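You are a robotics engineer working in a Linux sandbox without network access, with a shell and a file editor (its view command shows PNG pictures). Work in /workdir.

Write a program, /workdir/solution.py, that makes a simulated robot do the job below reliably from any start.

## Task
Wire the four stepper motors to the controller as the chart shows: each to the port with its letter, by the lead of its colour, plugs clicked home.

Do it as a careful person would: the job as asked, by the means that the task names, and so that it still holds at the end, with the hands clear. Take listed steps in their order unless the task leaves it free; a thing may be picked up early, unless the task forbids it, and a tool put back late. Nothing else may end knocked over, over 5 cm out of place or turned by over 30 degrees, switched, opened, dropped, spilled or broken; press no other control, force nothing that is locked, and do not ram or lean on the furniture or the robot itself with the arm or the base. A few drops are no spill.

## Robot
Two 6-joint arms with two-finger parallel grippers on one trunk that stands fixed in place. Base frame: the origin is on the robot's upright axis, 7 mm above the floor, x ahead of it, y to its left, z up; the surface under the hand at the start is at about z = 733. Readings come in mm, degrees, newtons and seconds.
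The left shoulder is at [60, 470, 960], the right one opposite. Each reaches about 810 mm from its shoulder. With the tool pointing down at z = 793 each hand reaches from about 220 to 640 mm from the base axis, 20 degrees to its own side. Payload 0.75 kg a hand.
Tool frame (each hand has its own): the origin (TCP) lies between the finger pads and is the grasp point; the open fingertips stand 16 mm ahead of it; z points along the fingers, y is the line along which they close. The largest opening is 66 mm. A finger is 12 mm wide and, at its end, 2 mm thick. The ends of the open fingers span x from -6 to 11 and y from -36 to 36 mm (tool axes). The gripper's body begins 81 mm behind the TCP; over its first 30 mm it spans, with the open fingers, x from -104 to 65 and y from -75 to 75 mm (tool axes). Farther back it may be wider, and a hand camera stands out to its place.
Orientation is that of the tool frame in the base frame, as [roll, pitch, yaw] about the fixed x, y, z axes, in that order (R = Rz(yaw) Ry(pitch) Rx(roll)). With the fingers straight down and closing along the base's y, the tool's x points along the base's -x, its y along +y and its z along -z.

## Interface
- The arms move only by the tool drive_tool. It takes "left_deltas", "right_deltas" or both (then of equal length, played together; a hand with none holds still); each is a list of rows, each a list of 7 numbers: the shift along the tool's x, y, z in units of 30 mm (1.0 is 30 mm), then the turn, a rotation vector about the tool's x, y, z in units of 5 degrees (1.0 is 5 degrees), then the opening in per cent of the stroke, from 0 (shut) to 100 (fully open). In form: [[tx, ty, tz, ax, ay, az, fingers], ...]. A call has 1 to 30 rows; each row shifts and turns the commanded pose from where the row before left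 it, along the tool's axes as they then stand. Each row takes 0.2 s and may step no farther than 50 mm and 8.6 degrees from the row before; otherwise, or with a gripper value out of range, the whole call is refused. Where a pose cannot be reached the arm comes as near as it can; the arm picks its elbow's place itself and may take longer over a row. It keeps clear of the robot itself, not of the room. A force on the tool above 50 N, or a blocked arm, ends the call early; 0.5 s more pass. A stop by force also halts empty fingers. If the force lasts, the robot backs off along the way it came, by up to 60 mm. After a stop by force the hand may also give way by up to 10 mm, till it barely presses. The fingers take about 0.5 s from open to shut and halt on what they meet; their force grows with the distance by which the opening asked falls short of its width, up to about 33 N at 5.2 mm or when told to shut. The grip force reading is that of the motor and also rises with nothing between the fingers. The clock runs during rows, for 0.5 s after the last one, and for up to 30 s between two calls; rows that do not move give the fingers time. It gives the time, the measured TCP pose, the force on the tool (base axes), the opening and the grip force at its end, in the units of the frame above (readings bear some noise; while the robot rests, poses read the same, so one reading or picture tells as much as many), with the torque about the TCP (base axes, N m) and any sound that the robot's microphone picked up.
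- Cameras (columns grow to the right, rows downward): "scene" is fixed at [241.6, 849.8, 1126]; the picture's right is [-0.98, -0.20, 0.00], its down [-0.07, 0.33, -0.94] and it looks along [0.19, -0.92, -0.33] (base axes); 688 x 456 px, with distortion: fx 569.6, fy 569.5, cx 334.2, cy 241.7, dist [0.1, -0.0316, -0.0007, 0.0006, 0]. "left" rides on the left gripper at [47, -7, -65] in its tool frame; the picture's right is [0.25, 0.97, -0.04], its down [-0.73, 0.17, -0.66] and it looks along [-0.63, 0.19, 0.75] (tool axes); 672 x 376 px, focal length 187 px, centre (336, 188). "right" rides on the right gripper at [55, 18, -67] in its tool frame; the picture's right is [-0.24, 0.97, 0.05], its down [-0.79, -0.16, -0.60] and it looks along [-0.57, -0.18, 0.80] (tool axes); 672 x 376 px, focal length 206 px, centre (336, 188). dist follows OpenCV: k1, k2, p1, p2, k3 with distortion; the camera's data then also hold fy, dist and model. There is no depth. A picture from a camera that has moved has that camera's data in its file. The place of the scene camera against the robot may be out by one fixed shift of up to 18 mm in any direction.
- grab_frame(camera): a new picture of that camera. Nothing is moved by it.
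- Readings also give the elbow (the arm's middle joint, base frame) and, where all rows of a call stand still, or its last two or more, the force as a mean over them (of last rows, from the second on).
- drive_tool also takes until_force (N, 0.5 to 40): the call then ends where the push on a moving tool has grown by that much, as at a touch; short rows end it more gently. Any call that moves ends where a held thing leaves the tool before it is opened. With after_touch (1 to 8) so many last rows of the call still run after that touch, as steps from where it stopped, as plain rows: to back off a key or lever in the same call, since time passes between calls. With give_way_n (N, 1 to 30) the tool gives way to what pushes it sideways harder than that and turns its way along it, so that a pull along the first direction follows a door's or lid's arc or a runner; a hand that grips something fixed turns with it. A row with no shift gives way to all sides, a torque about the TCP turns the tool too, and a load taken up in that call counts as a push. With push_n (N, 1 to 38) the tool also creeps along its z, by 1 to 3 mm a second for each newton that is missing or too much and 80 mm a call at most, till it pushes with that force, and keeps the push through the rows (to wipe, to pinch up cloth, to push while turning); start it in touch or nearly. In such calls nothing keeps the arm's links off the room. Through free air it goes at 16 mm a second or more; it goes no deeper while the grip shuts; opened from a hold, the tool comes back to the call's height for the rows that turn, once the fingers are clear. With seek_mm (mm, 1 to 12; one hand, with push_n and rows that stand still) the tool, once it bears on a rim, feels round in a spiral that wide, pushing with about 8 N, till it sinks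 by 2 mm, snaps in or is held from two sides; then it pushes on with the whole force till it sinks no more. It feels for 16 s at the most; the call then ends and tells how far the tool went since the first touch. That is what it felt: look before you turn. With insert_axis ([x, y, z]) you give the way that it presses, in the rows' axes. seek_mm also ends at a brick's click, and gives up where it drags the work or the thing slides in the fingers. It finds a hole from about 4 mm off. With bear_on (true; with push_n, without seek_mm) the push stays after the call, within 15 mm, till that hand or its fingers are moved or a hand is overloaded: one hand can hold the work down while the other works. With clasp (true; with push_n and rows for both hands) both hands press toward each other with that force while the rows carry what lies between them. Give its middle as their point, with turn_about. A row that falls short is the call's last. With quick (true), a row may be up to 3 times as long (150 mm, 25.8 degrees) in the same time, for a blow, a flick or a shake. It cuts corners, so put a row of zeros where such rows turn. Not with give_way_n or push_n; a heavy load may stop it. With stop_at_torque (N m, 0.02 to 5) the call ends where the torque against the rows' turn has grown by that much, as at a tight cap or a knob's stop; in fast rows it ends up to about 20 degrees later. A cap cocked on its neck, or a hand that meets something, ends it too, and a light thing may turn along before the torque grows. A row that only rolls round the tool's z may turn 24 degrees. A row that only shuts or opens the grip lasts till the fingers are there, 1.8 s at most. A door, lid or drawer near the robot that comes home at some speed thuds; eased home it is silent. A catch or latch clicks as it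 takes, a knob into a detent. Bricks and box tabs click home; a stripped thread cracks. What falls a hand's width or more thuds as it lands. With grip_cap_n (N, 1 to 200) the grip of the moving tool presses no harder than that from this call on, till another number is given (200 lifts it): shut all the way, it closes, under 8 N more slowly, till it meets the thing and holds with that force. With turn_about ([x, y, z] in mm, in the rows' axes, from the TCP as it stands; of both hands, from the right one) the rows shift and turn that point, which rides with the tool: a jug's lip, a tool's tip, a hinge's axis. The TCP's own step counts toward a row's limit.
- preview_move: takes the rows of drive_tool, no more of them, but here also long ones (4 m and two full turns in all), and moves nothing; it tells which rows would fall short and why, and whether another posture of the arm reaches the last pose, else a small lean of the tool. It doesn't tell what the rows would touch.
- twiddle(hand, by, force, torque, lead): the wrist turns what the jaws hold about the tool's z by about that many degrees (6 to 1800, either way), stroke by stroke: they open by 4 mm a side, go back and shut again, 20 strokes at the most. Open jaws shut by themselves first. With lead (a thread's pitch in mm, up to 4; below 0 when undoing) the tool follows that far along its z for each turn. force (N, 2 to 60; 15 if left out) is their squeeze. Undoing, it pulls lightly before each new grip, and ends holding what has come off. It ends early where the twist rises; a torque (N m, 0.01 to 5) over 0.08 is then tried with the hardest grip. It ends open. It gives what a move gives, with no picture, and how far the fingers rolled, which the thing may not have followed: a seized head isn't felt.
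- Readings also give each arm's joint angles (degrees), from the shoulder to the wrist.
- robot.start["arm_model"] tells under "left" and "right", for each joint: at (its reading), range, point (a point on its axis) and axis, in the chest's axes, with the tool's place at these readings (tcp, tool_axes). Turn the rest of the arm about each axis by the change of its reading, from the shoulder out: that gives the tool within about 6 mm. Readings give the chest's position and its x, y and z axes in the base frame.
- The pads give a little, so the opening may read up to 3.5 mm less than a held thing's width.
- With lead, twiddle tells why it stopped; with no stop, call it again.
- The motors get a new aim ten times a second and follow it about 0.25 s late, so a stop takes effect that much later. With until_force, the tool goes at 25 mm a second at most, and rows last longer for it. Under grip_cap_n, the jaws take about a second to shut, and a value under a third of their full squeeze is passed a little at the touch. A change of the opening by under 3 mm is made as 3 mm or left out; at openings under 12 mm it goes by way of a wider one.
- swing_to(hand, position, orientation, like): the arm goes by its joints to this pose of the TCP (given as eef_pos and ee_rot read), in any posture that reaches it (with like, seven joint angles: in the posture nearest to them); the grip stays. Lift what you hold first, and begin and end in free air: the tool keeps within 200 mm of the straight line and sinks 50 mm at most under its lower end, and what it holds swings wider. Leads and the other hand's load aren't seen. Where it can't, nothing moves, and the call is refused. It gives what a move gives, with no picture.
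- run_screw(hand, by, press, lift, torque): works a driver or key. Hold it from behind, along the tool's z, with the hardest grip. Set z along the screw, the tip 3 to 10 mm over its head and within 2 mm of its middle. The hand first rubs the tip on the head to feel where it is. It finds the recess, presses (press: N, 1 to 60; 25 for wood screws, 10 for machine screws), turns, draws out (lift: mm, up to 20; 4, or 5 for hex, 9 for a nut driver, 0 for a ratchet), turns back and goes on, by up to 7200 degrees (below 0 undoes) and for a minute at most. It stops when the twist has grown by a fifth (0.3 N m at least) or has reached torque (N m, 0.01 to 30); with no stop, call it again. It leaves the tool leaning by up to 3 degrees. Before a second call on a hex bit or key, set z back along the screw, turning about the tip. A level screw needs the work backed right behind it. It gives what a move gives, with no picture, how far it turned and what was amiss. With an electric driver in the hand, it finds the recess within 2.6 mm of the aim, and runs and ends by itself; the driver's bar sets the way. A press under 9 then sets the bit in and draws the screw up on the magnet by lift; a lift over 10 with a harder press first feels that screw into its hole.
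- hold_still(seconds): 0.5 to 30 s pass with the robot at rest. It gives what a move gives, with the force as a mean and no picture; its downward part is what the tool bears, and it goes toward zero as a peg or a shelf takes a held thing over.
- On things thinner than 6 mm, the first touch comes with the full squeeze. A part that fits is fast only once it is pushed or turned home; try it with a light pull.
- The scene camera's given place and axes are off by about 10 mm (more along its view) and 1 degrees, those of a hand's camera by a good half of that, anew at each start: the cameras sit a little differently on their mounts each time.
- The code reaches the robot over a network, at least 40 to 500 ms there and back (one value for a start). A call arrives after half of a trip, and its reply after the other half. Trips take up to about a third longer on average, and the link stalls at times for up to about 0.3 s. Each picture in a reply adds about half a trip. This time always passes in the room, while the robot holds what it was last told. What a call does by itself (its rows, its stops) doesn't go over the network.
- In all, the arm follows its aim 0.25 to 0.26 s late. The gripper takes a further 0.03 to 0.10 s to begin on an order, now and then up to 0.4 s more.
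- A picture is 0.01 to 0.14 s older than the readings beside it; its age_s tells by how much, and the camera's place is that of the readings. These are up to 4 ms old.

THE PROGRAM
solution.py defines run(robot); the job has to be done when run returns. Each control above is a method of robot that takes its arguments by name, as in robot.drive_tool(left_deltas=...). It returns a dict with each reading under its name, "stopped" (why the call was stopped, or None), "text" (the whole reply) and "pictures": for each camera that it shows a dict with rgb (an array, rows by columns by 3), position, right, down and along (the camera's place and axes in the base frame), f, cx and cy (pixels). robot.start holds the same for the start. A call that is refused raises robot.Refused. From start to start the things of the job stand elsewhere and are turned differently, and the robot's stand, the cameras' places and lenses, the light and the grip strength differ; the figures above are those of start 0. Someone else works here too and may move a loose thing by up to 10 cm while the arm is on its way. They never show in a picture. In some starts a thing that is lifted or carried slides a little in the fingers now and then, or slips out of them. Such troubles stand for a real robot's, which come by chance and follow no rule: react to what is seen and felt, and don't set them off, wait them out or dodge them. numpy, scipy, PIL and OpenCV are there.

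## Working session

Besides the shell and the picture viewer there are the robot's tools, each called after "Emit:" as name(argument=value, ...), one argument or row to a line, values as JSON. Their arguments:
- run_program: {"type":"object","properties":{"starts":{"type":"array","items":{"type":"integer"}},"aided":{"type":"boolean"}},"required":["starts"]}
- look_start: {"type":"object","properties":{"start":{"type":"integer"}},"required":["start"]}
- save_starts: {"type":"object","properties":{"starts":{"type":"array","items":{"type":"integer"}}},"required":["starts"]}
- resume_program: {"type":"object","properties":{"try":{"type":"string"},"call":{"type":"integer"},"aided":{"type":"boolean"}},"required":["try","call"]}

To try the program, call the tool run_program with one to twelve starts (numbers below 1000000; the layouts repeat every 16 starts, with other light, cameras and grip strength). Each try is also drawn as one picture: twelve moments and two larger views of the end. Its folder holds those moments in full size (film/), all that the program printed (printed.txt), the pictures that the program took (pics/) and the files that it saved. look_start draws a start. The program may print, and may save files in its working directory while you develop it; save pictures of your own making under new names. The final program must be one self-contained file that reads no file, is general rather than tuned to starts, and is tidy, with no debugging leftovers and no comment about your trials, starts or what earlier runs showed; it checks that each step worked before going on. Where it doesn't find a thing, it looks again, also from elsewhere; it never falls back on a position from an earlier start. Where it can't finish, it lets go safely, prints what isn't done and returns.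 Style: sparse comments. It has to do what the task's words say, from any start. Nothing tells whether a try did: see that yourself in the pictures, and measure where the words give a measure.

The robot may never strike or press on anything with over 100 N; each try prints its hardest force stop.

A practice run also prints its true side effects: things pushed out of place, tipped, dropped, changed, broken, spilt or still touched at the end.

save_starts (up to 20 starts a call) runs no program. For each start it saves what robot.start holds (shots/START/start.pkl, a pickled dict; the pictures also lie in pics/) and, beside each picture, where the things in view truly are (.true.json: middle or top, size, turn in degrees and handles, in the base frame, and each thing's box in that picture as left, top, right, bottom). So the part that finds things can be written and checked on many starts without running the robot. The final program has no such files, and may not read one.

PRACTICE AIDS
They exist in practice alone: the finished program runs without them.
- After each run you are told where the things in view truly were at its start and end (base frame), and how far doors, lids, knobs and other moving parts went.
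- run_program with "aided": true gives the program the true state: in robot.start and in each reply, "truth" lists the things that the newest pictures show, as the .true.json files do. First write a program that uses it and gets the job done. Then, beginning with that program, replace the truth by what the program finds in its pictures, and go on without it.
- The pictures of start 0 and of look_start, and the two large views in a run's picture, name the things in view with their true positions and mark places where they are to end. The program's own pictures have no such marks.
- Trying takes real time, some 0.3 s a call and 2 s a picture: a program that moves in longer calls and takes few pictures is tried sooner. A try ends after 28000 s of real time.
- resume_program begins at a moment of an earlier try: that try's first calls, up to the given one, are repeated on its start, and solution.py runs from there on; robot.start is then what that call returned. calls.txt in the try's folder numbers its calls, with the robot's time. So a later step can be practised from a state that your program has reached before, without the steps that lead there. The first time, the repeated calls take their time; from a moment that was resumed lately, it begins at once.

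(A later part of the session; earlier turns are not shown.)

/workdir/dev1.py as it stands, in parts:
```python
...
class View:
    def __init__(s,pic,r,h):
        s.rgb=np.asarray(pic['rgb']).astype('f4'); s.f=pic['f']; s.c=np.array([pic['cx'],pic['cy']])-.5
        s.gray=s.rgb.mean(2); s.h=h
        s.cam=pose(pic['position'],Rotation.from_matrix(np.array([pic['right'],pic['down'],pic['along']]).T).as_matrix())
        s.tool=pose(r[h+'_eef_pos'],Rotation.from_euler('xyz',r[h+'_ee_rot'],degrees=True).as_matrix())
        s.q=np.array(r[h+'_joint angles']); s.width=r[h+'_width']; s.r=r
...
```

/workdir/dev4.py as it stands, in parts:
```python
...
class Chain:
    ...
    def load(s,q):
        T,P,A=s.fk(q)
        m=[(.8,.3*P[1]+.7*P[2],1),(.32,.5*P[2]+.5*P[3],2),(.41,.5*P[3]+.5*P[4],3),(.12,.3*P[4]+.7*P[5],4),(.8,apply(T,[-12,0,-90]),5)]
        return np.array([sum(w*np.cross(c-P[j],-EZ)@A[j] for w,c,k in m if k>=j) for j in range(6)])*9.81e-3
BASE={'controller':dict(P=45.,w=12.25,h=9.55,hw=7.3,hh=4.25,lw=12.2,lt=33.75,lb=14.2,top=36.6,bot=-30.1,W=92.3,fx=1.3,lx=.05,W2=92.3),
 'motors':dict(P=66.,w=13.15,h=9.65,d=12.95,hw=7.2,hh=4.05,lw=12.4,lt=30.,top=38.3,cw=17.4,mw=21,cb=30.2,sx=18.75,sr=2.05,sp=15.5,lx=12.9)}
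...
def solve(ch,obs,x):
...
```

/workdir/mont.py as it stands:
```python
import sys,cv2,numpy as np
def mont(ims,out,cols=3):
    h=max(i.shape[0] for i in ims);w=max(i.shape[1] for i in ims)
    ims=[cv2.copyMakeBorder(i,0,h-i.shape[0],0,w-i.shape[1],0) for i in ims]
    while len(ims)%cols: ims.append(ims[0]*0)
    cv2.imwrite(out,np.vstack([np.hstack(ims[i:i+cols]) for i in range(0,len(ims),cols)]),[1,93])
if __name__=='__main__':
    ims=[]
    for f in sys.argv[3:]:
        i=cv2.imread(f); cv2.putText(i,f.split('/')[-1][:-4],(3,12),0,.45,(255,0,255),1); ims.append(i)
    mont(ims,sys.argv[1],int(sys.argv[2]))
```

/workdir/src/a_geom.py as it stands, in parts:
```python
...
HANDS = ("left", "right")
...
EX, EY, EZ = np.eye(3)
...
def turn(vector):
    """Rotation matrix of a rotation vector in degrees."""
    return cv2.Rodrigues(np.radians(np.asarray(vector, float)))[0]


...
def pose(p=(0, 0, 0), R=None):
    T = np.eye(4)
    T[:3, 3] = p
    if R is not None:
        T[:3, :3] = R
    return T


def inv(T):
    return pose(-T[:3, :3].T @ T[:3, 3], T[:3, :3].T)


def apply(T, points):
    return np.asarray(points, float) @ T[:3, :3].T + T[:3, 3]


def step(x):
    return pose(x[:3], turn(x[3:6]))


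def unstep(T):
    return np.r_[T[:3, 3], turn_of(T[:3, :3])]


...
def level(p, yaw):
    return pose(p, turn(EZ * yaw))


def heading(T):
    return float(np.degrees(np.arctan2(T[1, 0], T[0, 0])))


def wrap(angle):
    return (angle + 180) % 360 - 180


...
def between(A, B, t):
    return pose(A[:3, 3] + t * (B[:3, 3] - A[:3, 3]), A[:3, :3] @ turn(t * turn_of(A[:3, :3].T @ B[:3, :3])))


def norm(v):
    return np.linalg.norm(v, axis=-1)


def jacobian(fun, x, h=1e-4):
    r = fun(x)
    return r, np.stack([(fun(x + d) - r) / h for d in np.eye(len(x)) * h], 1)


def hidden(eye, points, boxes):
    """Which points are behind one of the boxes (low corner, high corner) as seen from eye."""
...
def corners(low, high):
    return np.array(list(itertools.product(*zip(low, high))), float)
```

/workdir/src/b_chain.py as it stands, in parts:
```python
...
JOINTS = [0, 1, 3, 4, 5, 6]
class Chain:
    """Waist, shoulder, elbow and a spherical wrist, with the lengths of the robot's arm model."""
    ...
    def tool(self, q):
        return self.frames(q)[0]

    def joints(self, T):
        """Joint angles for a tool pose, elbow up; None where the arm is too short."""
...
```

Emit:
run_program(
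  starts=[0],
  aided=true,
)

```text
start 0: the program ran to its end; ended at 46 s after 41 calls; force stops 0; side effects: none; picture: runs/006_start0/film.png
truly, at the start (base frame, mm): green motor lead middle [355.0, 122.0, 736.0]; green motor plug middle [395.0, 367.0, 740.0], turned 1.0 degrees; green motor plug middle [267.0, -108.0, 740.0], turned 153.0 degrees; yellow motor lead middle [334.0, 35.0, 736.0]; yellow motor plug middle [280.0, 275.0, 740.0], turned -3.0 degrees; yellow motor plug middle [380.0, -208.0, 740.0], turned -166.0 degrees; blue motor lead middle [499.0, 138.0, 736.0]; blue motor plug middle [482.0, 373.0, 740.0], turned 14.0 degrees; blue motor plug middle [440.0, -77.0, 740.0], turned 128.0 degrees; red motor lead middle [510.0, 123.0, 736.0]; red motor plug middle [422.0, 347.0, 740.0], turned 33.0 degrees; red motor plug middle [500.0, -114.0, 740.0], turned 163.0 degrees; dropper bottle middle [259.0, 430.0, 786.0], turned -122.0 degrees; dusting brush middle [327.0, 485.0, 788.0], turned -133.0 degrees
truly, at the end (base frame, mm): green motor lead middle [355.0, 122.0, 736.0]; green motor plug middle [395.0, 367.0, 740.0], turned 1.0 degrees; green motor plug middle [267.0, -108.0, 740.0], turned 153.0 degrees; yellow motor lead middle [334.0, 35.0, 736.0]; yellow motor plug middle [280.0, 275.0, 740.0], turned -3.0 degrees; yellow motor plug middle [380.0, -208.0, 740.0], turned -166.0 degrees; blue motor lead middle [499.0, 138.0, 736.0]; blue motor plug middle [482.0, 373.0, 740.0], turned 14.0 degrees; blue motor plug middle [440.0, -77.0, 740.0], turned 128.0 degrees; red motor lead middle [510.0, 123.0, 736.0]; red motor plug middle [422.0, 347.0, 740.0], turned 33.0 degrees; red motor plug middle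 [500.0, -114.0, 740.0], turned 163.0 degrees; dusting brush middle [327.0, 485.0, 788.0], turned -133.0 degrees; dropper bottle middle [259.0, 430.0, 786.0], turned -122.0 degrees; cleaning caddy middle [480.0, 578.0, 754.0], turned -52.0 degrees; grease pot middle [254.0, 570.0, 765.0], turned -43.0 degrees
-1.93  2.72]
a [0. 0. 0.] pos [-0.3 -2.5  3.4] rot [-0.08 -0.3  -0.16] wrist [-1.1  -1.93  2.72]
a [0.05 0.   0.  ] pos [-0.3 -2.5  3.4] rot [-0.08 -0.3  -0.16] wrist [-1.1  -1.93  2.72]
a [0.5 0.  0. ] pos [ 0.1 -1.7  2.4] rot [-0.08 -0.2  -0.16] wrist [-0.43 -1.13  1.95]
a [0. 0. 0.] pos [ 0.1 -1.7  2.4] rot [-0.08 -0.2  -0.16] wrist [-0.43 -1.13  1.95]
a [0.5 0.  0. ] pos [ 0.1 -1.7  2.4] rot [-0.08 -0.2  -0.16] wrist [-0.43 -1.13  1.95]
a [0. 0. 0.] pos [ 0.1 -1.7  2.4] rot [-0.08 -0.2  -0.16] wrist [-0.43 -1.13  1.95]
a [0.5 0.  0. ] pos [ 0.1 -1.7  2.4] rot [-0.08 -0.2  -0.16] wrist [-0.43 -1.13  1.95]
x [0. 0. 0.] pos [ 0.1 -1.7  2.4] rot [-0.08 -0.2  -0.16] wrist [-0.43 -1.13  1.95]
x [1. 0. 0.] pos [ 0.1 -1.7  2.4] rot [-0.08 -0.2  -0.16] wrist [-0.43 -1.13  1.95]
x [2. 0. 0.] pos [ 0.1 -1.7  2.2] rot [-0.08 -0.2  -0.16] wrist [-0.43 -1.13  1.75]
x [3. 0. 0.] pos [ 1.  -1.5  2.2] rot [-0.15 -0.2   0.07] wrist [ 0.47 -1.25  1.75]
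x [4. 0. 0.] pos [ 2.3 -1.9  1.8] rot [-0.23 -0.2   0.11] wrist [ 1.76 -1.53  1.35]
x [5. 0. 0.] pos [ 3.2 -1.4  2.1] rot [-0.23 -0.2   0.11] wrist [ 2.66 -1.03  1.65]
x [6. 0. 0.] pos [ 4.1 -1.1  2.3] rot [-0.23 -0.2   0.11] wrist [ 3.56 -0.73  1.85]
x [7. 0. 0.] pos [ 5.1 -2.   2.7] rot [-0.23 -0.2   0.11] wrist [ 4.56 -1.63  2.25]
x [8. 0. 0.] pos [ 6.5 -1.7  2.5] rot [-0.31 -0.2   0.04] wrist [ 5.96 -0.98  2.05]
x [9. 0. 0.] pos [ 7.5 -1.8  2.8] rot [-0.23 -0.2   0.11] wrist [ 6.96 -1.43  2.35]
x [10.  0.  0.] pos [ 8.6 -1.9  2.3] rot [-0.23 -0.2   0.11] wrist [ 8.06 -1.53  1.85]
x [11.  0.  0.] pos [ 9.4 -2.   2.6] rot [-0.23 -0.2   0.01] wrist [ 8.86 -1.4   2.15]
x [12.  0.  0.] pos [10.1 -2.   2.7] rot [-0.23 -0.2   0.01] wrist [ 9.56 -1.4   2.25]
x [13.  0.  0.] pos [10.7 -1.2  2.6] rot [-0.23 -0.1   0.11] wrist [10.43 -0.83  2.37]
y [13.  0.  0.] pos [11.1 -1.6  2.7] rot [-0.23 -0.1   0.11] wrist [10.83 -1.23  2.47]
y [13.  1.  0.] pos [11.2 -1.5  2.7] rot [-0.31 -0.1   0.04] wrist [10.93 -0.78  2.47]
y [13.  2.  0.] pos [11.8 -1.   3.2] rot [-0.15 -0.2  -0.13] wrist [11.27 -0.3   2.75]
y [13.  3.  0.] pos [13.2 -0.6  3.4] rot [-0.15 -0.4  -0.23] wrist [12.14  0.32  2.5 ]
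y [13.  4.  0.] pos [13.5  0.5  3.1] rot [-0.23 -0.3  -0.19] wrist [12.7   1.55  2.42]
y [13.  5.  0.] pos [14.3  0.7  3.4] rot [-0.23 -0.4  -0.19] wrist [13.24  1.75  2.5 ]
y [13.  6.  0.] pos [14.3  0.8  3.4] rot [-0.23 -0.5  -0.19] wrist [12.97  1.85  2.27]
y [13.  7.  0.] pos [14.7  2.6  3.1] rot [-0.23 -0.4  -0.09] wrist [13.63  3.42  2.2 ]
```

```bash
cd /workdir && head -22 runs/006_start0/printed.txt
```

```text
a [0. 0. 0.] pos [-0.3 -2.5  3.4] rot [-0.08 -0.3  -0.16] wrist [-1.1  -1.93  2.72]
a [0. 0. 0.] pos [-0.3 -2.5  3.4] rot [-0.08 -0.3  -0.16] wrist [-1.1  -1.93  2.72]
a [0. 0. 0.] pos [-0.3 -2.5  3.4] rot [-0.08 -0.3  -0.16] wrist [-1.1  -1.93  2.72]
a [0. 0. 0.] pos [-0.3 -2.5  3.4] rot [-0.08 -0.3  -0.16] wrist [-1.1  -1.93  2.72]
a [0. 0. 0.] pos [-0.3 -2.5  3.4] rot [-0.08 -0.3  -0.16] wrist [-1.1  -1.93  2.72]
a [0.05 0.   0.  ] pos [-0.3 -2.5  3.4] rot [-0.08 -0.3  -0.16] wrist [-1.1  -1.93  2.72]
a [0. 0. 0.] pos [-0.3 -2.5  3.4] rot [-0.08 -0.3  -0.16] wrist [-1.1  -1.93  2.72]
a [0.05 0.   0.  ] pos [-0.3 -2.5  3.4] rot [-0.08 -0.3  -0.16] wrist [-1.1  -1.93  2.72]
a [0. 0. 0.] pos [-0.3 -2.5  3.4] rot [-0.08 -0.3  -0.16] wrist [-1.1  -1.93  2.72]
a [0.05 0.   0.  ] pos [-0.3 -2.5  3.4] rot [-0.08 -0.3  -0.16] wrist [-1.1  -1.93  2.72]
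a [0.5 0.  0. ] pos [ 0.1 -1.7  2.4] rot [-0.08 -0.2  -0.16] wrist [-0.43 -1.13  1.95]
a [0. 0. 0.] pos [ 0.1 -1.7  2.4] rot [-0.08 -0.2  -0.16] wrist [-0.43 -1.13  1.95]
a [0.5 0.  0. ] pos [ 0.1 -1.7  2.4] rot [-0.08 -0.2  -0.16] wrist [-0.43 -1.13  1.95]
a [0. 0. 0.] pos [ 0.1 -1.7  2.4] rot [-0.08 -0.2  -0.16] wrist [-0.43 -1.13  1.95]
a [0.5 0.  0. ] pos [ 0.1 -1.7  2.4] rot [-0.08 -0.2  -0.16] wrist [-0.43 -1.13  1.95]
x [0. 0. 0.] pos [ 0.1 -1.7  2.4] rot [-0.08 -0.2  -0.16] wrist [-0.43 -1.13  1.95]
x [1. 0. 0.] pos [ 0.1 -1.7  2.4] rot [-0.08 -0.2  -0.16] wrist [-0.43 -1.13  1.95]
x [2. 0. 0.] pos [ 0.1 -1.7  2.2] rot [-0.08 -0.2  -0.16] wrist [-0.43 -1.13  1.75]
x [3. 0. 0.] pos [ 1.  -1.5  2.2] rot [-0.15 -0.2   0.07] wrist [ 0.47 -1.25  1.75]
x [4. 0. 0.] pos [ 2.3 -1.9  1.8] rot [-0.23 -0.2   0.11] wrist [ 1.76 -1.53  1.35]
x [5. 0. 0.] pos [ 3.2 -1.4  2.1] rot [-0.23 -0.2   0.11] wrist [ 2.66 -1.03  1.65]
x [6. 0. 0.] pos [ 4.1 -1.1  2.3] rot [-0.23 -0.2   0.11] wrist [ 3.56 -0.73  1.85]
```

```bash
cd /workdir && cat > src/c_vision.py <<'E'

# ---------------------------------------------------------------- pictures

COLOURS = ("red", "yellow", "green", "blue")
TIP_Z, TIP_X = 16.0, (-1.6, 8.3)


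def ramp(x, low, high):
    return np.clip((x - low) / (high - low), 0, 1)


def sample(image, uv, mode=cv2.INTER_LINEAR):
    uv = np.asarray(uv, np.float32)
    return cv2.remap(image, uv[..., 0], uv[..., 1], mode)


def fill_hull(image, uv, value):
    hull = cv2.convexHull(np.round(np.clip(uv, -3000, 3000) * 8).astype(np.int32))
    cv2.fillConvexPoly(image, hull, value, shift=3)


def finger_sections(width, side):
    """Corners of a finger's cross-sections in the tool frame, from the tip back."""
    sections = [(TIP_Z, TIP_X, (0, 1.7)), (-32, (-19, 19), (4.5, 23)), (-50, (-27, 28), (6, 36)),
                (-81, (-27, 28), (8, 40))]
    return [np.array([(x, side * (width / 2 + y), z) for x in xs for y in ys]) for z, xs, ys in sections]


class View:
    """A hand camera's picture, with the arm's readings and the colour maps made from it."""

    def __init__(self, picture, arm):
        self.rgb = np.asarray(picture["rgb"], np.float32)
        self.f, self.centre = picture["f"], np.array([picture["cx"], picture["cy"]]) - 0.5
        axes = np.array([picture["right"], picture["down"], picture["along"]]).T
        self.arm, self.q, self.width = arm, arm.q, arm.width
        self.mount = inv(arm.chain.tool(self.q)) @ pose(picture["position"], Rotation.from_matrix(axes).as_matrix())
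        self.maps = {}

    @property
    def cam(self):
        return self.arm.true_tool(self.q) @ self.in_tool

    @property
    def in_tool(self):
        return self.mount @ step(self.arm.error[-6:])

    def pixels(self, points):
        uv = points[..., :2] / np.maximum(points[..., 2:], 2) * self.f + self.centre
        return np.clip(uv, -5000, 5000)

    def on_plane(self, uv, z):
        """Where the rays of these pixels meet a level plane; far away if they don't."""
        cam = self.cam
        rays = np.concatenate([(uv - self.centre) / self.f, np.ones_like(uv[..., :1])], -1) @ cam[:3, :3].T
        return cam[:3, 3] + rays * (z - cam[2, 3]) / np.minimum(rays[..., 2:], -1e-3)

    def at(self, name, points):
        """A map's values at a grid of points in the room."""
        return sample(self[name], self.pixels(apply(inv(self.cam), points)))

    def __getitem__(self, name):
        if name not in self.maps:
            self.maps[name] = np.asarray(self.make(name), np.float32)
        return self.maps[name]

    def make(self, name):
        r, g, b = cv2.split(self.rgb)
        if name == "grey":
            return (r + g + b) / 3
        if name == "pale":
            return np.minimum(np.minimum(r, g), b)
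        if name == "clear":
            mask = np.ones(r.shape, np.uint8)
            for side in (1, -1):
                uv = [self.pixels(apply(inv(self.in_tool), s)) for s in finger_sections(self.width, side)]
                for near, far in zip(uv, uv[1:]):
                    fill_hull(mask, np.r_[near, far], 0)
            return cv2.erode(mask, np.ones((5, 5), np.uint8))
        if name == "tint":
            logs = np.log(cv2.GaussianBlur(self.rgb, (0, 0), 0.7) + 6)
            return logs[..., [0, 2]] - logs[..., [1]]
        if name == "mat tint":
            uv = np.stack(np.meshgrid(np.arange(0.0, r.shape[1], 4), np.arange(0.0, r.shape[0], 4)), -1)
            tint = self["tint"][::4, ::4]
            mat = self.arm.bench.on_mat(self.on_plane(uv, self.arm.bench.height)) & (self["clear"][::4, ::4] > 0)
            mat &= (tint[..., 0] < -0.1) & (self["grey"][::4, ::4] > 20)
            if mat.sum() > 300:
                self.arm.mat_tint = np.median(tint[mat], 0)
            return self.arm.mat_tint
        u, v = cv2.split(self["tint"])
        mu, mv = self["mat tint"]
        if name.endswith(" edge"):
            return {"red": r - g, "yellow": (r + g) / 2 - b, "blue": b - np.maximum(g, r),
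                    "green": g - np.maximum(r * np.exp(-mu), b * np.exp(-mv))}[name[:-5]]
        lit = ramp(np.maximum(np.maximum(r, g), b), 15, 30)
        if name == "red":
            return lit * ramp(u, 0.4, 0.7) * ramp(v, -0.9, -0.6) * ramp(v, 0.6, 0.4)
        if name == "yellow":
            return lit * ramp(v - mv / 2, -0.3, -0.6) * ramp(u, -0.2, -0.03) * ramp(u, 0.65, 0.45)
        if name == "blue":
            return lit * ramp(v - mv / 2, 0.2, 0.45) * ramp(u, 0.0, -0.2)
        if name == "green":
            return lit * ramp(np.minimum(0.75 * (mu - u), 1.3 * (mv - v)), 0.1, 0.26)
        if name == "white":
            return ramp(np.hypot(u + 0.02, v - mv / 4), 0.28, 0.16) * self["pale"]
        if name == "mat":
            return lit * ramp(np.hypot(0.8 * (u - mu + 0.02), v - mv), 0.17, 0.11)
        raise KeyError(name)


# ---------------------------------------------------------------- fitting outlines

def panel(x, half, low, high, sense=1):
    """Edges (start, end, way to the bright side) of an upright rectangle."""
    points = np.array([(x, half, high), (x, -half, high), (x, -half, low), (x, half, low)], float)
    return [(a, b, sense * (points.mean(0) - (a + b) / 2)) for a, b in zip(points, np.roll(points, -1, 0))]


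def silhouette(box, eye):
    """Edges of a bright box's outline, keyed by the two faces (axis, end) that meet there."""
    box = np.array(box, float)
    seen = np.array([eye < box[0], eye > box[1]])
    edges = {}
    for (i, j), a, b in itertools.product(((0, 1), (0, 2), (1, 2)), (0, 1), (0, 1)):
        if seen[a, i] != seen[b, j]:
            ends = box.copy()
            ends[:, i], ends[:, j] = box[a, i], box[b, j]
            edges[i, a, j, b] = (*ends, box.mean(0) - ends.mean(0))
    return edges


class Shape:
    """A rigid thing, made of like units at fixed anchors; a unit's size may vary."""
    anchors = np.zeros((1, 3))
    solids = ()
    behind_fingers = True
    spacing = 4

    def edges(self, eye):
        """Pairs of a map's name and the unit's edges that show in it."""
        raise NotImplementedError

    def probes(self, view, T, size):
        """Visible points along the edges: anchor, offset from it, pixel, normal and map name."""
        eye = inv(T)[:3, 3]
        rows = [(anchor, edge, name) for anchor in self.anchors
                for name, edges in self.edges((eye - anchor) / size) for edge in edges]
        anchor, edge, name = (np.array(column) for column in zip(*rows))
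        ends = view.pixels(apply(T, anchor[:, None] + size * edge[:, :2]))
        length = np.maximum(norm(ends[:, 0] - ends[:, 1]), 3)
        count = np.clip((length - 3) / self.spacing, 1, 14).astype(int)
        t = np.concatenate([0.5 + ((np.arange(n) + 0.5) / n - 0.5) * (1 - 3 / px) for n, px in zip(count, length)])
        anchor, edge, name = (np.repeat(column, count, 0) for column in (anchor, edge, name))
        along = edge[:, 1] - edge[:, 0]
        offset = edge[:, 0] + t[:, None] * along
        points = anchor + size * offset
        uv = view.pixels(apply(T, points))
        normal = (view.pixels(apply(T, points + 0.01 * along)) - uv)[:, ::-1] * [1, -1]
        bright = view.pixels(apply(T, points + 0.01 * edge[:, 2])) - uv
        normal *= (np.sign((bright * normal).sum(1)) / (norm(normal) + 1e-12))[:, None]
        seen = (apply(T, points)[:, 2] > 15) & (uv > 5).all(1) & (uv < 2 * view.centre - 5).all(1)
        seen &= ~hidden(eye, points, [a + size * np.array(box) for a in self.anchors for box in self.solids])
        if self.behind_fingers:
            seen &= sample(view["clear"], uv[None])[0] > 0.9
        return anchor[seen], offset[seen], uv[seen], normal[seen], name[seen]


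class Fingers(Shape):
    behind_fingers = False

    def __init__(self, width):
        self.half = width / 2

    def edges(self, eye):
        edges = []
        for s in (1, -1):
            back, front = (TIP_X[0], s * (self.half - 0.1), TIP_Z), (TIP_X[1], s * (self.half - 0.1), TIP_Z)
            outer = (TIP_X[1], s * (self.half + 1.6), TIP_Z)
            edges += [(back, front, EZ), (back, (-20, s * (self.half + 5), -35), -EX),
                      (front, outer, EZ), (outer, (14.4, s * (self.half + 15.5), -15), EX)]
        return [("grey", edges)]


class Controller(Shape):
    """Origin between the ports on their face, x into them, z up."""
    name, pitch, tag_x, tag_z = "controller", 45.0, 0.0, 24.0

    def port(self, k, size):
        return EY * (1.5 - k) * self.pitch * size

    def edges(self, eye):
        one = panel(0, 7.3, -4.25, 4.25, -1) + panel(0, 12.25, -9.55, 9.55) + panel(0.05, 12.2, 14.2, 33.75)
        edges = [(a + self.port(k, 1), b + self.port(k, 1), c) for k in range(4) for a, b, c in one]
        return [("grey", edges + [((1.3, 80, -30.1), (1.3, -80, -30.1), -EZ)])]


class Motors(Shape):
    """Origin between the sockets on their face, x into them, z up."""
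    name, pitch, tag_x, tag_z = "motors", 65.0, 12.9, 20.5
    anchors = np.outer(1.5 - np.arange(4), EY) * pitch
    socket = ((0, -13.15, -9.65), (12.95, 13.15, 9.65))
    solids = (socket, ((14, -17.4, -12), (55, 17.4, 37.8)), ((17, -21, -12), (55, 21, 37.8)),
              ((24, -10, 38), (44, 10, 64)))

    def port(self, k, size):
        return self.anchors[k]

    def edges(self, eye):
        edges = [e for key, e in silhouette(self.socket, eye).items() if key != (0, 1, 2, 1)]
        edges += panel(0, 7.2, -4.05, 4.05, -1) + panel(self.tag_x, 12.4, 10.7, 30)[1::2]
        edges.append(((12.95, 17.4, 38.3), (12.95, -17.4, 38.3), EX))
        for screw in itertools.product((18.75, 49.75), (15.5, -15.5), (38.3,)):
            for out, along in ((EX, EY), (EY, EX), (-EX, EY), (-EY, EX)):
                edges.append((screw + 2.05 * out - along / 2, screw + 2.05 * out + along / 2, out))
        return [("pale", edges)]


class PlugShape(Shape):
    """Origin where the white nose leaves the body, x along the nose."""
    body = ((-32.5, -9, -7), (0, 9, 7))
    nose = ((0, -7, -4), (10, 7, 4))
    collar = ((-41, -4, -4), (-32.5, 4, 4))
    solids = (body, nose, collar)
    spacing = 2.5

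    def __init__(self, colour):
        self.colour = colour

    def edges(self, eye):
        return [(self.colour + " edge", silhouette(self.body, eye).values()),
                ("pale", silhouette(self.nose, eye).values())]


def find_edges(view, uv, normal, names, reach):
    """The nearest strong rise along each normal: its pixel, and a weight that is 0 where there is none."""
    s = np.arange(-reach - 1, reach + 1.01, 0.5)
    profile = np.zeros((len(uv), len(s)))
    for name in set(names):
        k = names == name
        line, across = uv[k, None] + s[:, None] * normal[k, None], normal[k, None, ::-1] * [1, -1]
        profile[k] = sum(sample(view[name], line + d * across, cv2.INTER_CUBIC) for d in (-1, 0, 1)) / 3
    slope, s = profile[:, 2:] - profile[:, :-2], s[2:-2]
    mid = slope[:, 1:-1]
    score = np.where((mid >= slope[:, 2:]) & (mid > slope[:, :-2]), mid, 0) * np.exp(-0.5 * (s / reach) ** 2)
    i, k = np.arange(len(uv)), score.argmax(1)
    a, b, c = slope[i, k], slope[i, k + 1], slope[i, k + 2]
    offset = s[k] + 0.25 * np.clip((a - c) / np.minimum(a - 2 * b + c, -1e-6), -1, 1)
    return uv + offset[:, None] * normal, np.minimum(b / 15, 1) * (score[i, k] > 3)


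class Fit:
    """A shape's pose in the camera's frame and its size, refined on the edges in one or more pictures.

    spread gives how far the first guess may be out: mm (3), degrees (3) in the shape's axes, and size.
    """

    def __init__(self, pairs, T, size, spread, reaches=(4, 3, 2, 1.5)):
        x, prior = np.zeros(8), 1 / np.r_[spread, 0.2] ** 2
        self.T, self.size, self.count, self.share = T, size, 0, 0.0
        for reach in reaches:
            found = []
            for view, shape in pairs:
                anchor, offset, uv, normal, names = shape.probes(view, T @ step(x), size + x[6])
                if len(uv) > 8:
                    found.append((view, anchor, offset, normal, *find_edges(view, uv, normal, names, reach)))
            if not found:
                return
            strength = np.concatenate([f[-1] for f in found])

            def misfit(x):
                return x[7] + np.concatenate([((v.pixels(apply(T @ step(x), a + (size + x[6]) * o)) - uv) * n).sum(1)
                                              for v, a, o, n, uv, _ in found])

            for _ in range(3):
                r, J = jacobian(misfit, x)
                weight = 4 * strength / (1 + (r / (0.3 * reach)) ** 2)
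                information = J.T @ (J * weight[:, None])
                x = x - np.linalg.solve(information + np.diag(prior), J.T @ (weight * r) + prior * x)
        self.T, self.size = T @ step(x), size + x[6]
        self.count = int(((np.abs(misfit(x)) < 0.8) & (strength > 0)).sum())
        self.share = self.count / len(r)
        self.covariance = np.linalg.inv(information + np.diag([1e-4] * 6 + [1, prior[7]]))[:7, :7]
        self.found, self.bias = found, x[7]  #dbg


def slide(view, shape, T, size, reach):
    """Turns the line of sight to a shape until its outline lies best on the picture's edges."""
    _, _, uv, normal, names = shape.probes(view, T, size)
    if len(uv) < 20:
        return T
    image = np.sqrt(cv2.GaussianBlur(view[names[0]], (0, 0), 1.2))
    slopes = np.dstack([cv2.Sobel(image, -1, 1, 0), cv2.Sobel(image, -1, 0, 1)])
    shifts = np.array(list(itertools.product(np.arange(-reach, reach + 1, 1.5), repeat=2)))
    score = np.clip((sample(slopes, uv + shifts[:, None]) * normal).sum(2), -6, 6).sum(1)
    a, b = (np.r_[(uv.mean(0) + d - view.centre) / view.f, 1] for d in (0, shifts[score.argmax()]))
    return pose(R=turn(np.degrees(np.cross(a, b)) / (a @ b))) @ T


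def match(image, template):
    a, b = template.shape[0] // 2, template.shape[1] // 2
    grain = np.random.default_rng(0).normal(0, 0.5, image.shape).astype(np.float32)
    return np.pad(cv2.matchTemplate(np.sqrt(image) + grain, template.astype(np.float32), cv2.TM_CCOEFF_NORMED),
                  ((a, a), (b, b)))


def upright_grid(x, ys, zs):
    return np.stack(np.broadcast_arrays(x, ys[None], zs[:, None]), -1)


def search_row(view, shape):
    """Finds four evenly spaced sockets with tags over them, anywhere ahead of the robot."""
    mm = 1.5
    ys, zs = np.arange(450, -450, -mm), np.arange(880, 680, -mm)
    Y, Z = np.meshgrid(np.arange(-9, 10) * mm, np.arange(-7, 8) * mm)

    def block(w, h):
        return ramp(abs(Y), w + mm / 2, w - mm / 2) * ramp(abs(Z), h + mm / 2, h - mm / 2)

    rows = []
    for x in range(460, 700, 20):
        socket = match(view.at("pale", upright_grid(x, ys, zs)), block(12.2, 9.3) - block(7, 4))
        tag = match(view.at("pale", upright_grid(x + shape.tag_x, ys, zs + shape.tag_z)),
                    block(12, 9.5) - 0.4 * block(6, 7))
        score = 0.6 * socket + 0.4 * cv2.dilate(tag, np.ones((3, 3)))
        peaks = np.argwhere((score == cv2.dilate(score, np.ones((11, 11)))) & (score > 0.35))
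        peaks = sorted(sorted(peaks, key=lambda p: -score[tuple(p)])[:9], key=lambda p: p[1])
        for four in itertools.combinations(peaks, 4):
            r, c = np.array(four).T
            gaps = np.diff(four, axis=0) * mm
            rise, run = gaps.mean(0) / shape.pitch
            bend = norm(gaps[0] - 2 * gaps[1] + gaps[2]) + abs(gaps[0, 0] - gaps[2, 0])
            if abs(run - 1) < 0.15 and abs(rise) < 0.25 and bend < 8:
                rows.append((score[r, c].mean() - 0.01 * bend, np.c_[[x] * 4, ys[c], zs[r]]))
    fits = []
    ports = np.array([shape.port(k, 1) for k in range(4)])
    for _, points in sorted(rows, key=lambda row: -row[0])[:3]:
        uv, T, x = view.pixels(apply(inv(view.cam), points)), inv(view.cam) @ pose(points.mean(0)), np.zeros(6)
        for _ in range(6):
            r, J = jacobian(lambda x: np.r_[(view.pixels(apply(T @ step(x), ports)) - uv).ravel(), x[3:] / 4], x)
            x = x - np.linalg.lstsq(J, r, rcond=None)[0]
        fits.append(Fit([(view, shape)], T @ step(x), 1.0, [30] * 3 + [6] * 3 + [0.04]))
    return max(fits, key=lambda fit: fit.share, default=None)


# ---------------------------------------------------------------- reading

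STROKES = {"X": [[(-1, -1), (1, 1)], [(-1, 1), (1, -1)]],
           "Y": [[(-1, -1), (0, 0.1), (1, -1)], [(0, 0.1), (0, 1)]],
           "Z": [[(-0.85, -1), (0.85, -1), (-0.9, 1), (0.9, 1)]],
           "E": [[(0.85, -1), (-0.75, -1), (-0.75, 1), (0.9, 1)], [(-0.75, 0), (0.75, 0)]]}


def letter_scores(view, centre, height):
    """How well each letter of about this height fits on the upright face at a pose."""
    span = np.arange(22, -23, -1) * height / 20
    patch = view.at("grey", apply(centre, upright_grid(0, span, span)))
    scores = []
    for strokes in STROKES.values():
        best = -1
        for tall, wide in itertools.product((7.5, 8.5, 9.5), (0.7, 0.85)):
            sheet = np.full((96, 96), 255, np.uint8)
            cv2.polylines(sheet, [np.int32(np.round(48 + 4 * tall * np.multiply(s, (wide, 1)))) for s in strokes],
                          False, 0, 12)
            template = cv2.GaussianBlur(cv2.resize(sheet, (24, 24), interpolation=cv2.INTER_AREA), (0, 0), 1.0)
            best = max(best, cv2.matchTemplate(patch, np.float32(template), cv2.TM_CCOEFF_NORMED)[5:-5, 5:-5].max())
        scores.append(best)
    return scores


def read_letters(scores):
    """The order of the four letters that fits four places best, or None if that isn't clear."""
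    scores = np.array(scores)
    ranked = sorted(((scores[range(4), order].sum(), order) for order in itertools.permutations(range(4))))
    (second, _), (best, order) = ranked[-2:]
    note("letters", [list(STROKES)[k] for k in order], best, best - second)  #dbg
    return [list(STROKES)[k] for k in order] if best > 2.4 and best - second > 0.15 else None


def read_chart(view, wall):
    """Maps each lead's colour to the letters at the controller's and the motor's end of its bar."""
    mm = 2.0
    ys, zs = np.arange(350, -350, -mm), np.arange(450, 70, -mm)
    grid = apply(wall, upright_grid(0, ys, zs))
    ends = [[], []]
    for colour in COLOURS:
        _, labels, stats, _ = cv2.connectedComponentsWithStats(np.uint8(view.at(colour, grid) > 0.4))
        bars = [k for k, (_, _, w, h, _) in enumerate(stats) if k and w * mm > 120 and 8 < h * mm < 50]
        if len(bars) != 1:
            return None
        r, c = np.nonzero(labels == bars[0])
        length = np.ptp(c) * mm
        for scores, tip, out in zip(ends, (c.min(), c.max()), (1, -1)):
            place = (0, ys[tip] + out * 0.125 * length, zs[r[abs(c - tip) < 8]].mean())
            scores.append(letter_scores(view, wall @ pose(place), 0.15 * length))
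    ports, motors = read_letters(ends[0]), read_letters(ends[1])
    return ports and motors and dict(zip(COLOURS, zip(ports, motors)))


# ---------------------------------------------------------------- finding plugs

def level_grid(xs, ys, z):
    return np.stack(np.broadcast_arrays(xs[None], ys[:, None], z), -1)


def plug_stencils(eye, yaw, size, mm, n):
    """Weights for the colour map and the white map of a lying plug, as cast from eye on its mid plane."""
    T = level((0, 0, 0), yaw) @ pose(EX * 16 * size)
    masks = []
    for box in PlugShape.solids:
        points = apply(T, corners(*box) * size)
        masks.append(np.zeros((n, n), np.uint8))
        fill_hull(masks[-1], (eye + (points - eye) * eye[2] / (eye[2] - points[:, 2:]))[:, :2] / mm + n // 2, 1)
    body, nose, collar = (m > 0 for m in masks)
    if apply(inv(T), eye)[0] > 0:
        body &= ~nose
    nose, collar = nose & ~body, collar & ~body
    ring = (cv2.dilate(masks[0], np.ones((7, 7), np.uint8)) > 0) & ~body

    def mean(mask):
        return np.float32(mask) / max(mask.sum(), 4)

    return np.float32(mean(body) - 0.8 * mean(ring)), np.float32(mean(nose) - mean(collar))


def find_plugs(view, colour, low, high):
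    """Plugs of a colour that lie between two corners of the bench: (score, pose), best first."""
    bench, mm, n, slack = view.arm.bench, 1.5, 57, 8
    z, pad = bench.height + 7 * bench.size, n // 2 + slack
    xs, ys = (np.arange(a - pad * mm, b + pad * mm, mm) for a, b in zip(low[:2], high[:2]))
    grid = level_grid(xs, ys, z)
    tinted, white = view.at(colour, grid), view.at("white", grid)
    thickness = cv2.GaussianBlur(cv2.distanceTransform(np.uint8(tinted > 0.5), cv2.DIST_L2, 5), (0, 0), 1.5) * mm
    peaks = np.argwhere((thickness == cv2.dilate(thickness, np.ones((21, 21)))) & (thickness > 4.5))
    peaks = [p for p in peaks if (p >= pad).all() and (p < np.array(tinted.shape) - pad).all()]
    plugs = []
    for r, c in sorted(peaks, key=lambda p: -thickness[tuple(p)])[:6]:
        window = np.s_[r - pad:r + pad + 1, c - pad:c + pad + 1]
        shade = np.percentile(view.at("grey", grid[window])[tinted[window] > 0.5], 75)
        bright = np.float32(ramp(white[window], 0.8 * shade, 1.3 * shade) if colour == "yellow"
                            else ramp(white[window], 1.1 * shade, 1.8 * shade))
        eye, options = view.cam[:3, 3] - grid[r, c], []
        for yaw in range(-180, 180, 8):
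            body, nose = plug_stencils(eye, yaw, bench.size, mm, n)
            score = (cv2.matchTemplate(tinted[window], body, cv2.TM_CCORR)
                     + 0.4 * cv2.matchTemplate(bright, nose, cv2.TM_CCORR))
            _, top, _, (dc, dr) = cv2.minMaxLoc(score)
            options.append((top, yaw, r + dr - slack, c + dc - slack))
        top, yaw, r, c = max(options)
        if top > 0.6:
            plugs.append((top, level(grid[r, c], yaw) @ pose(EX * 16 * bench.size)))
    return sorted(plugs, key=lambda plug: -plug[0])

E
cat > src/d_bench.py <<'E'

# ---------------------------------------------------------------- the bench, and the arms' errors against it

ROWS = (Controller(), Motors())
ARM_SPREAD = np.r_[2, 1, 1, 3, 3, 3, 1e-3, 0.05, 0.05, 0.2, 0.2, 0.5, 6, 6, 8, 0.6, 0.6, 0.6]
SOCKET_HEIGHT = 30.1


class Bench:
    """Fits the two rows of sockets and both arms' joint and camera errors to all sightings of the rows."""

    def __init__(self):
        n = len(ARM_SPREAD)
        self.of_arm = {hand: np.arange(n) + k * n for k, hand in enumerate(HANDS)}
        self.of_row = {row: np.arange(5) + 2 * n + 5 * k for k, row in enumerate(ROWS)}
        self.mean = np.r_[np.zeros(2 * n), [0, 0, 0, 0, 1.0] * 2]
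        self.spread = np.r_[ARM_SPREAD, ARM_SPREAD, [1e3, 1e3, 1e3, 30, 0.05] * 2]
        self.x = self.mean.copy()
        self.terms, self.seen = [], set()

    def row_pose(self, row):
        x = self.x[self.of_row[row]]
        return level(x[:3], x[3])

    def socket(self, row, k):
        return self.row_pose(row) @ pose(row.port(k, self.x[self.of_row[row][4]]))

    @property
    def size(self):
        return np.mean([self.x[self.of_row[row][4]] for row in ROWS])

    @property
    def frame(self):
        """Midway between the rows, on the bench top."""
        return between(*map(self.row_pose, ROWS), 0.5) @ pose(-EZ * SOCKET_HEIGHT * self.size)

    @property
    def height(self):
        return self.frame[2, 3]

    def on_mat(self, points):
        p = apply(inv(self.frame), points)
        return (p[..., 0] > -300) & (p[..., 0] < -10) & (abs(p[..., 1]) < 300)

    def expect(self, view, row, x):
        """A row's pose in a view's camera frame, and its size, for the arm's and the row's unknowns x."""
        error, place = x[:-5], x[-5:]
        cam = view.arm.true_tool(view.q, error) @ view.mount @ step(error[-6:])
        return inv(cam) @ level(place[:3], place[3]), place[4]

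    def sight(self, view, row, rough=False):
        """Looks for a row in a view and, if it shows well, learns from it."""
        index = np.r_[self.of_arm[view.arm.hand], self.of_row[row]]
        T, size = self.expect(view, row, self.x[index])
        if row not in self.seen or view.arm not in self.seen:
            fit = search_row(view, row)
        elif rough:
            fit = Fit([(view, row)], slide(view, row, T, size, 18), size, [15] * 3 + [4] * 3 + [0.03], (5, 4, 3, 2, 1.5))
        else:
            fit = Fit([(view, row)], T, size, [2] * 3 + [0.5] * 3 + [0.003], (3, 2, 1.5))
        note("sight", view.arm.hand, row.name, fit and (fit.count, round(fit.share, 2), unstep(inv(T) @ fit.T)))  #dbg
        if fit is None or fit.share < 0.7 or fit.count < 60:
            return None
        if row not in self.seen:
            self.mean[index[-5:-2]] = self.x[index[-5:-2]] = (view.cam @ fit.T)[:3, 3]
        self.seen |= {row, view.arm}

        def misfit(x):
            T, size = self.expect(view, row, x)
            return np.r_[unstep(inv(fit.T) @ T), size - fit.size]

        self.learn(index, misfit, fit.covariance + np.diag([0.5] * 3 + [0.2] * 3 + [0.006]) ** 2)
        return fit

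    def sight_fingers(self, views):
        """Learns how the camera sits on the hand from the fingers' outlines."""
        mount = views[0].mount
        fit = Fit([(view, Fingers(view.width)) for view in views], inv(views[0].in_tool), 1.0,
                  [2] * 3 + [0.7] * 3 + [1e-5], (8, 6, 4, 3, 2, 1.5))
        note("fingers", fit.count, fit.share, unstep(views[0].in_tool @ fit.T))  #dbg
        if fit.share > 0.6:
            self.learn(self.of_arm[views[0].arm.hand][-6:], lambda x: unstep(inv(mount @ step(x) @ fit.T)),
                       fit.covariance[:6, :6] + np.diag([0.25] * 3 + [0.3] * 3) ** 2)

    def learn(self, index, misfit, covariance):
        self.terms.append({"index": index, "misfit": misfit, "at": np.inf,
                           "whiten": np.linalg.inv(np.linalg.cholesky(covariance))})
        for n in range(5):
            normal, gradient = np.diag(self.spread ** -2.0), (self.x - self.mean) / self.spread ** 2
            for term in self.terms:
                i, x = term["index"], self.x[term["index"]]
                if np.abs(x - term["at"]).max() > 1.5:
                    term["at"], term["slope"] = x, term["whiten"] @ jacobian(term["misfit"], x)[1]
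                r, J = term["whiten"] @ term["misfit"](x), term["slope"]
                weight = 1 if n == 0 and term is self.terms[-1] else 1 / (1 + r @ r / 40)
                normal[np.ix_(i, i)] += weight * J.T @ J
                gradient[i] += weight * J.T @ r
            change = np.linalg.solve(normal, gradient)
            self.x = self.x - change
            if n and np.abs(change).max() < 0.05:
                break

E
cat > off.py <<'E'
import glob,pickle,sys,time
for f in sorted(glob.glob('/workdir/src/[a-y]_*.py')): exec(compile(open(f).read(),f,'exec'))
np.set_printoptions(precision=2,suppress=True,linewidth=200)
from mont import mont
QUIET=[1]
def note(*a):
    if not QUIET[0]: print(*a)
class FakeArm:
    def __init__(s,hand,model,bench): s.hand=hand;s.chain=Chain(model,[0,0,960]);s.bench=bench;s.mat_tint=np.array([-.28,-.1])
    @property
    def error(s): return s.bench.x[s.bench.of_arm[s.hand]]
    def true_tool(s,q,e=None):
        e=s.error if e is None else e
        return s.chain.tool(q+e[:6]+e[6:12]*s.chain.weight(q))
def load_old(run):
    L,M,am=pickle.load(open(run+'/log.pkl','rb')); b=Bench(); A={h:FakeArm(h,am[h],b) for h in HANDS}; V={h:[] for h in HANDS}
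    for l in L:
        h=l['h']
        if h=='scene': continue
        a=A[h];r=l['r'];a.q=a.chain.joints(pose(r[h+'_eef_pos'],Rotation.from_euler('xyz',r[h+'_ee_rot'],degrees=True).as_matrix()));a.width=r[h+'_width']
        if a.q is None: a.q=np.array(r[h+'_joint angles'])[JOINTS]
        v=View(l['pic'],a);v.truth=l['truth'];V[h].append(v)
    return b,V
def big(v,s=3): return cv2.resize(np.ascontiguousarray(v.rgb[...,::-1]).astype('u1'),None,fx=s,fy=s,interpolation=cv2.INTER_CUBIC)
def dots(im,uv,s,c,r=20):
    for p in uv: cv2.circle(im,tuple(np.round(((p+.5)*s-.5)*16).astype(int).tolist()),r,c,-1,cv2.LINE_AA,4)
def crop(im,c,w,h):
    return cv2.getRectSubPix(im,(w,h),(float(c[0]),float(c[1])))
E
cat > t1.py <<'E'
from off import *
X={}
for run in sorted(glob.glob('runs/004*')):
    b,V=load_old(run); t=time.time(); n=0
    for h in HANDS:
        vs=[V[h][j] for j in (0,6,14,15,18,20,21,7,12)]
        for v in vs:
            for row in ROWS: n+=b.sight(v,row,True) is not None
        b.sight_fingers(vs)
    print(run,n,'%.1fs'%(time.time()-t),'height %.1f'%b.height,b.x[-10:],b.x[[-6,-1]]*100,unstep(inv(b.row_pose(ROWS[0]))@b.row_pose(ROWS[1])),[t['foot_top_z'] for t in V['left'][0].truth if 'plug' in t['name']][0])
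    X[run]=b.x
    QUIET[0]=0
    for h,row in zip(HANDS,ROWS):
        for j in (6,):
            read_letters([letter_scores(V[h][j],b.socket(row,k)@pose(np.array([row.tag_x,0,row.tag_z])*b.size),14.5) for k in range(4)])
    QUIET[0]=1
    for h in HANDS:
      for j in (0,24):
        v=V[h][j];s='';t=time.time()
        for c in COLOURS:
            for sc,T in find_plugs(v,c,(200,-400),(600,450)):
                p=apply(T,[-11,0,0]);tr=min([t for t in v.truth if t['name']==c+' motor plug'],key=lambda t:norm(p-t['centre']))
                s+=' %s%.2f(%.0f,%.0f;%.0f)'%(c[0],sc,*(p-tr['centre'])[:2],wrap(heading(T)-90-tr['yaw']))
        print('  %.1fs'%(time.time()-t),s)
pickle.dump(X,open('X.pkl','wb'))
E
python3 t1.py
```

```text
runs/004_start0 30 2.9s height 733.0 [538.36 243.12 762.39   4.2    0.99 558.6  -36.53 762.8    4.2    0.98] [98.54 98.35] [  -0.31 -280.38    0.41    0.      0.     -0.  ] [733.0, 747.0]
letters ['X', 'Y', 'Z', 'E'] 3.6866446 0.50710535
letters ['Z', 'X', 'E', 'Y'] 3.706879 0.53401995
  0.2s  r0.75(2,2;7) y0.71(3,-5;-171) b0.87(1,3;-4)
  0.3s  y0.88(1,2;5) y0.83(3,1;-8) g0.78(1,1;1) b0.83(3,0;10)
  0.4s  r0.81(1,2;15) r0.78(-1,0;-15) y0.84(1,2;5) g0.77(1,3;1) b0.89(-1,1;2) b0.84(-2,1;-12)
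  0.2s  r0.86(2,2;7) y0.95(3,3;0) b0.91(1,1;2)
runs/004_start10 27 3.3s height 735.7 [522.32 245.28 765.05   2.     0.98 531.78 -34.85 765.49   2.01   0.98] [98.2  98.07] [  -0.33 -280.29    0.44    0.      0.      0.  ] [738.0, 752.0]
letters ['X', 'Y', 'Z', 'E'] 3.6660595 0.59557486
letters ['Z', 'X', 'E', 'Y'] 3.703043 0.55815053
  0.2s  b0.87(-0,2;-10)
  0.2s  y0.90(-1,3;1) b0.62(3,-12;-155)
  0.3s  r0.89(-1,1;0) r0.83(-2,1;-9) y0.88(-1,1;-5) b0.90(-1,1;-2)
  0.2s  r0.91(-1,1;0) y0.94(-2,1;3) b0.93(-1,-0;-2)
runs/004_start2 28 2.7s height 743.6 [ 545.69   61.67  771.58   -5.41    0.95  518.49 -217.    772.68   -5.42    0.95] [94.95 94.87] [  -0.82 -279.99    1.1     0.      0.     -0.02] [745.0, 758.0]
letters ['X', 'Y', 'Z', 'E'] 3.6629846 0.5505998
letters ['Z', 'X', 'E', 'Y'] 3.5564017 0.57612944
  0.3s  r0.90(2,-0;3) r0.86(-1,-1;5) y0.90(5,1;3) g0.89(-1,-2;4) b0.90(4,0;1)
  0.2s  r0.86(2,-1;-5) g0.94(4,-1;0) b0.92(4,-1;1)
  0.2s  y0.78(-72,185;163) y0.77(-71,261;-93) y0.75(-80,221;163)
  0.3s  r0.89(0,-2;-3) r0.85(5,-4;-13) y0.76(5,-4;11) g0.88(0,0;-4) b0.88(4,-3;1)
runs/004_start7 30 3.1s height 743.8 [ 556.43  122.    771.76    1.22    0.95  561.4  -158.03  772.69    1.22    0.94] [94.54 94.42] [  -1.   -280.07    0.93    0.      0.      0.  ] [746.0, 760.0]
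letters ['X', 'Y', 'Z', 'E'] 3.6811795 0.5831027
letters ['Z', 'X', 'E', 'Y'] 3.6679282 0.5621946
  0.3s  r0.84(-5,-3;1) r0.72(2,-1;7) y0.90(4,-0;2) b0.87(4,-3;-5) b0.87(-2,-3;7)
  0.2s  r0.83(4,-2;-1) y0.96(3,-0;2) g0.90(3,-0;-2)
  0.3s  r0.88(3,-2;-9) r0.85(-4,-3;1) b0.97(4,-3;-5) b0.90(-1,-4;-1)
  0.2s  g0.92(-3,-1;-1)
```

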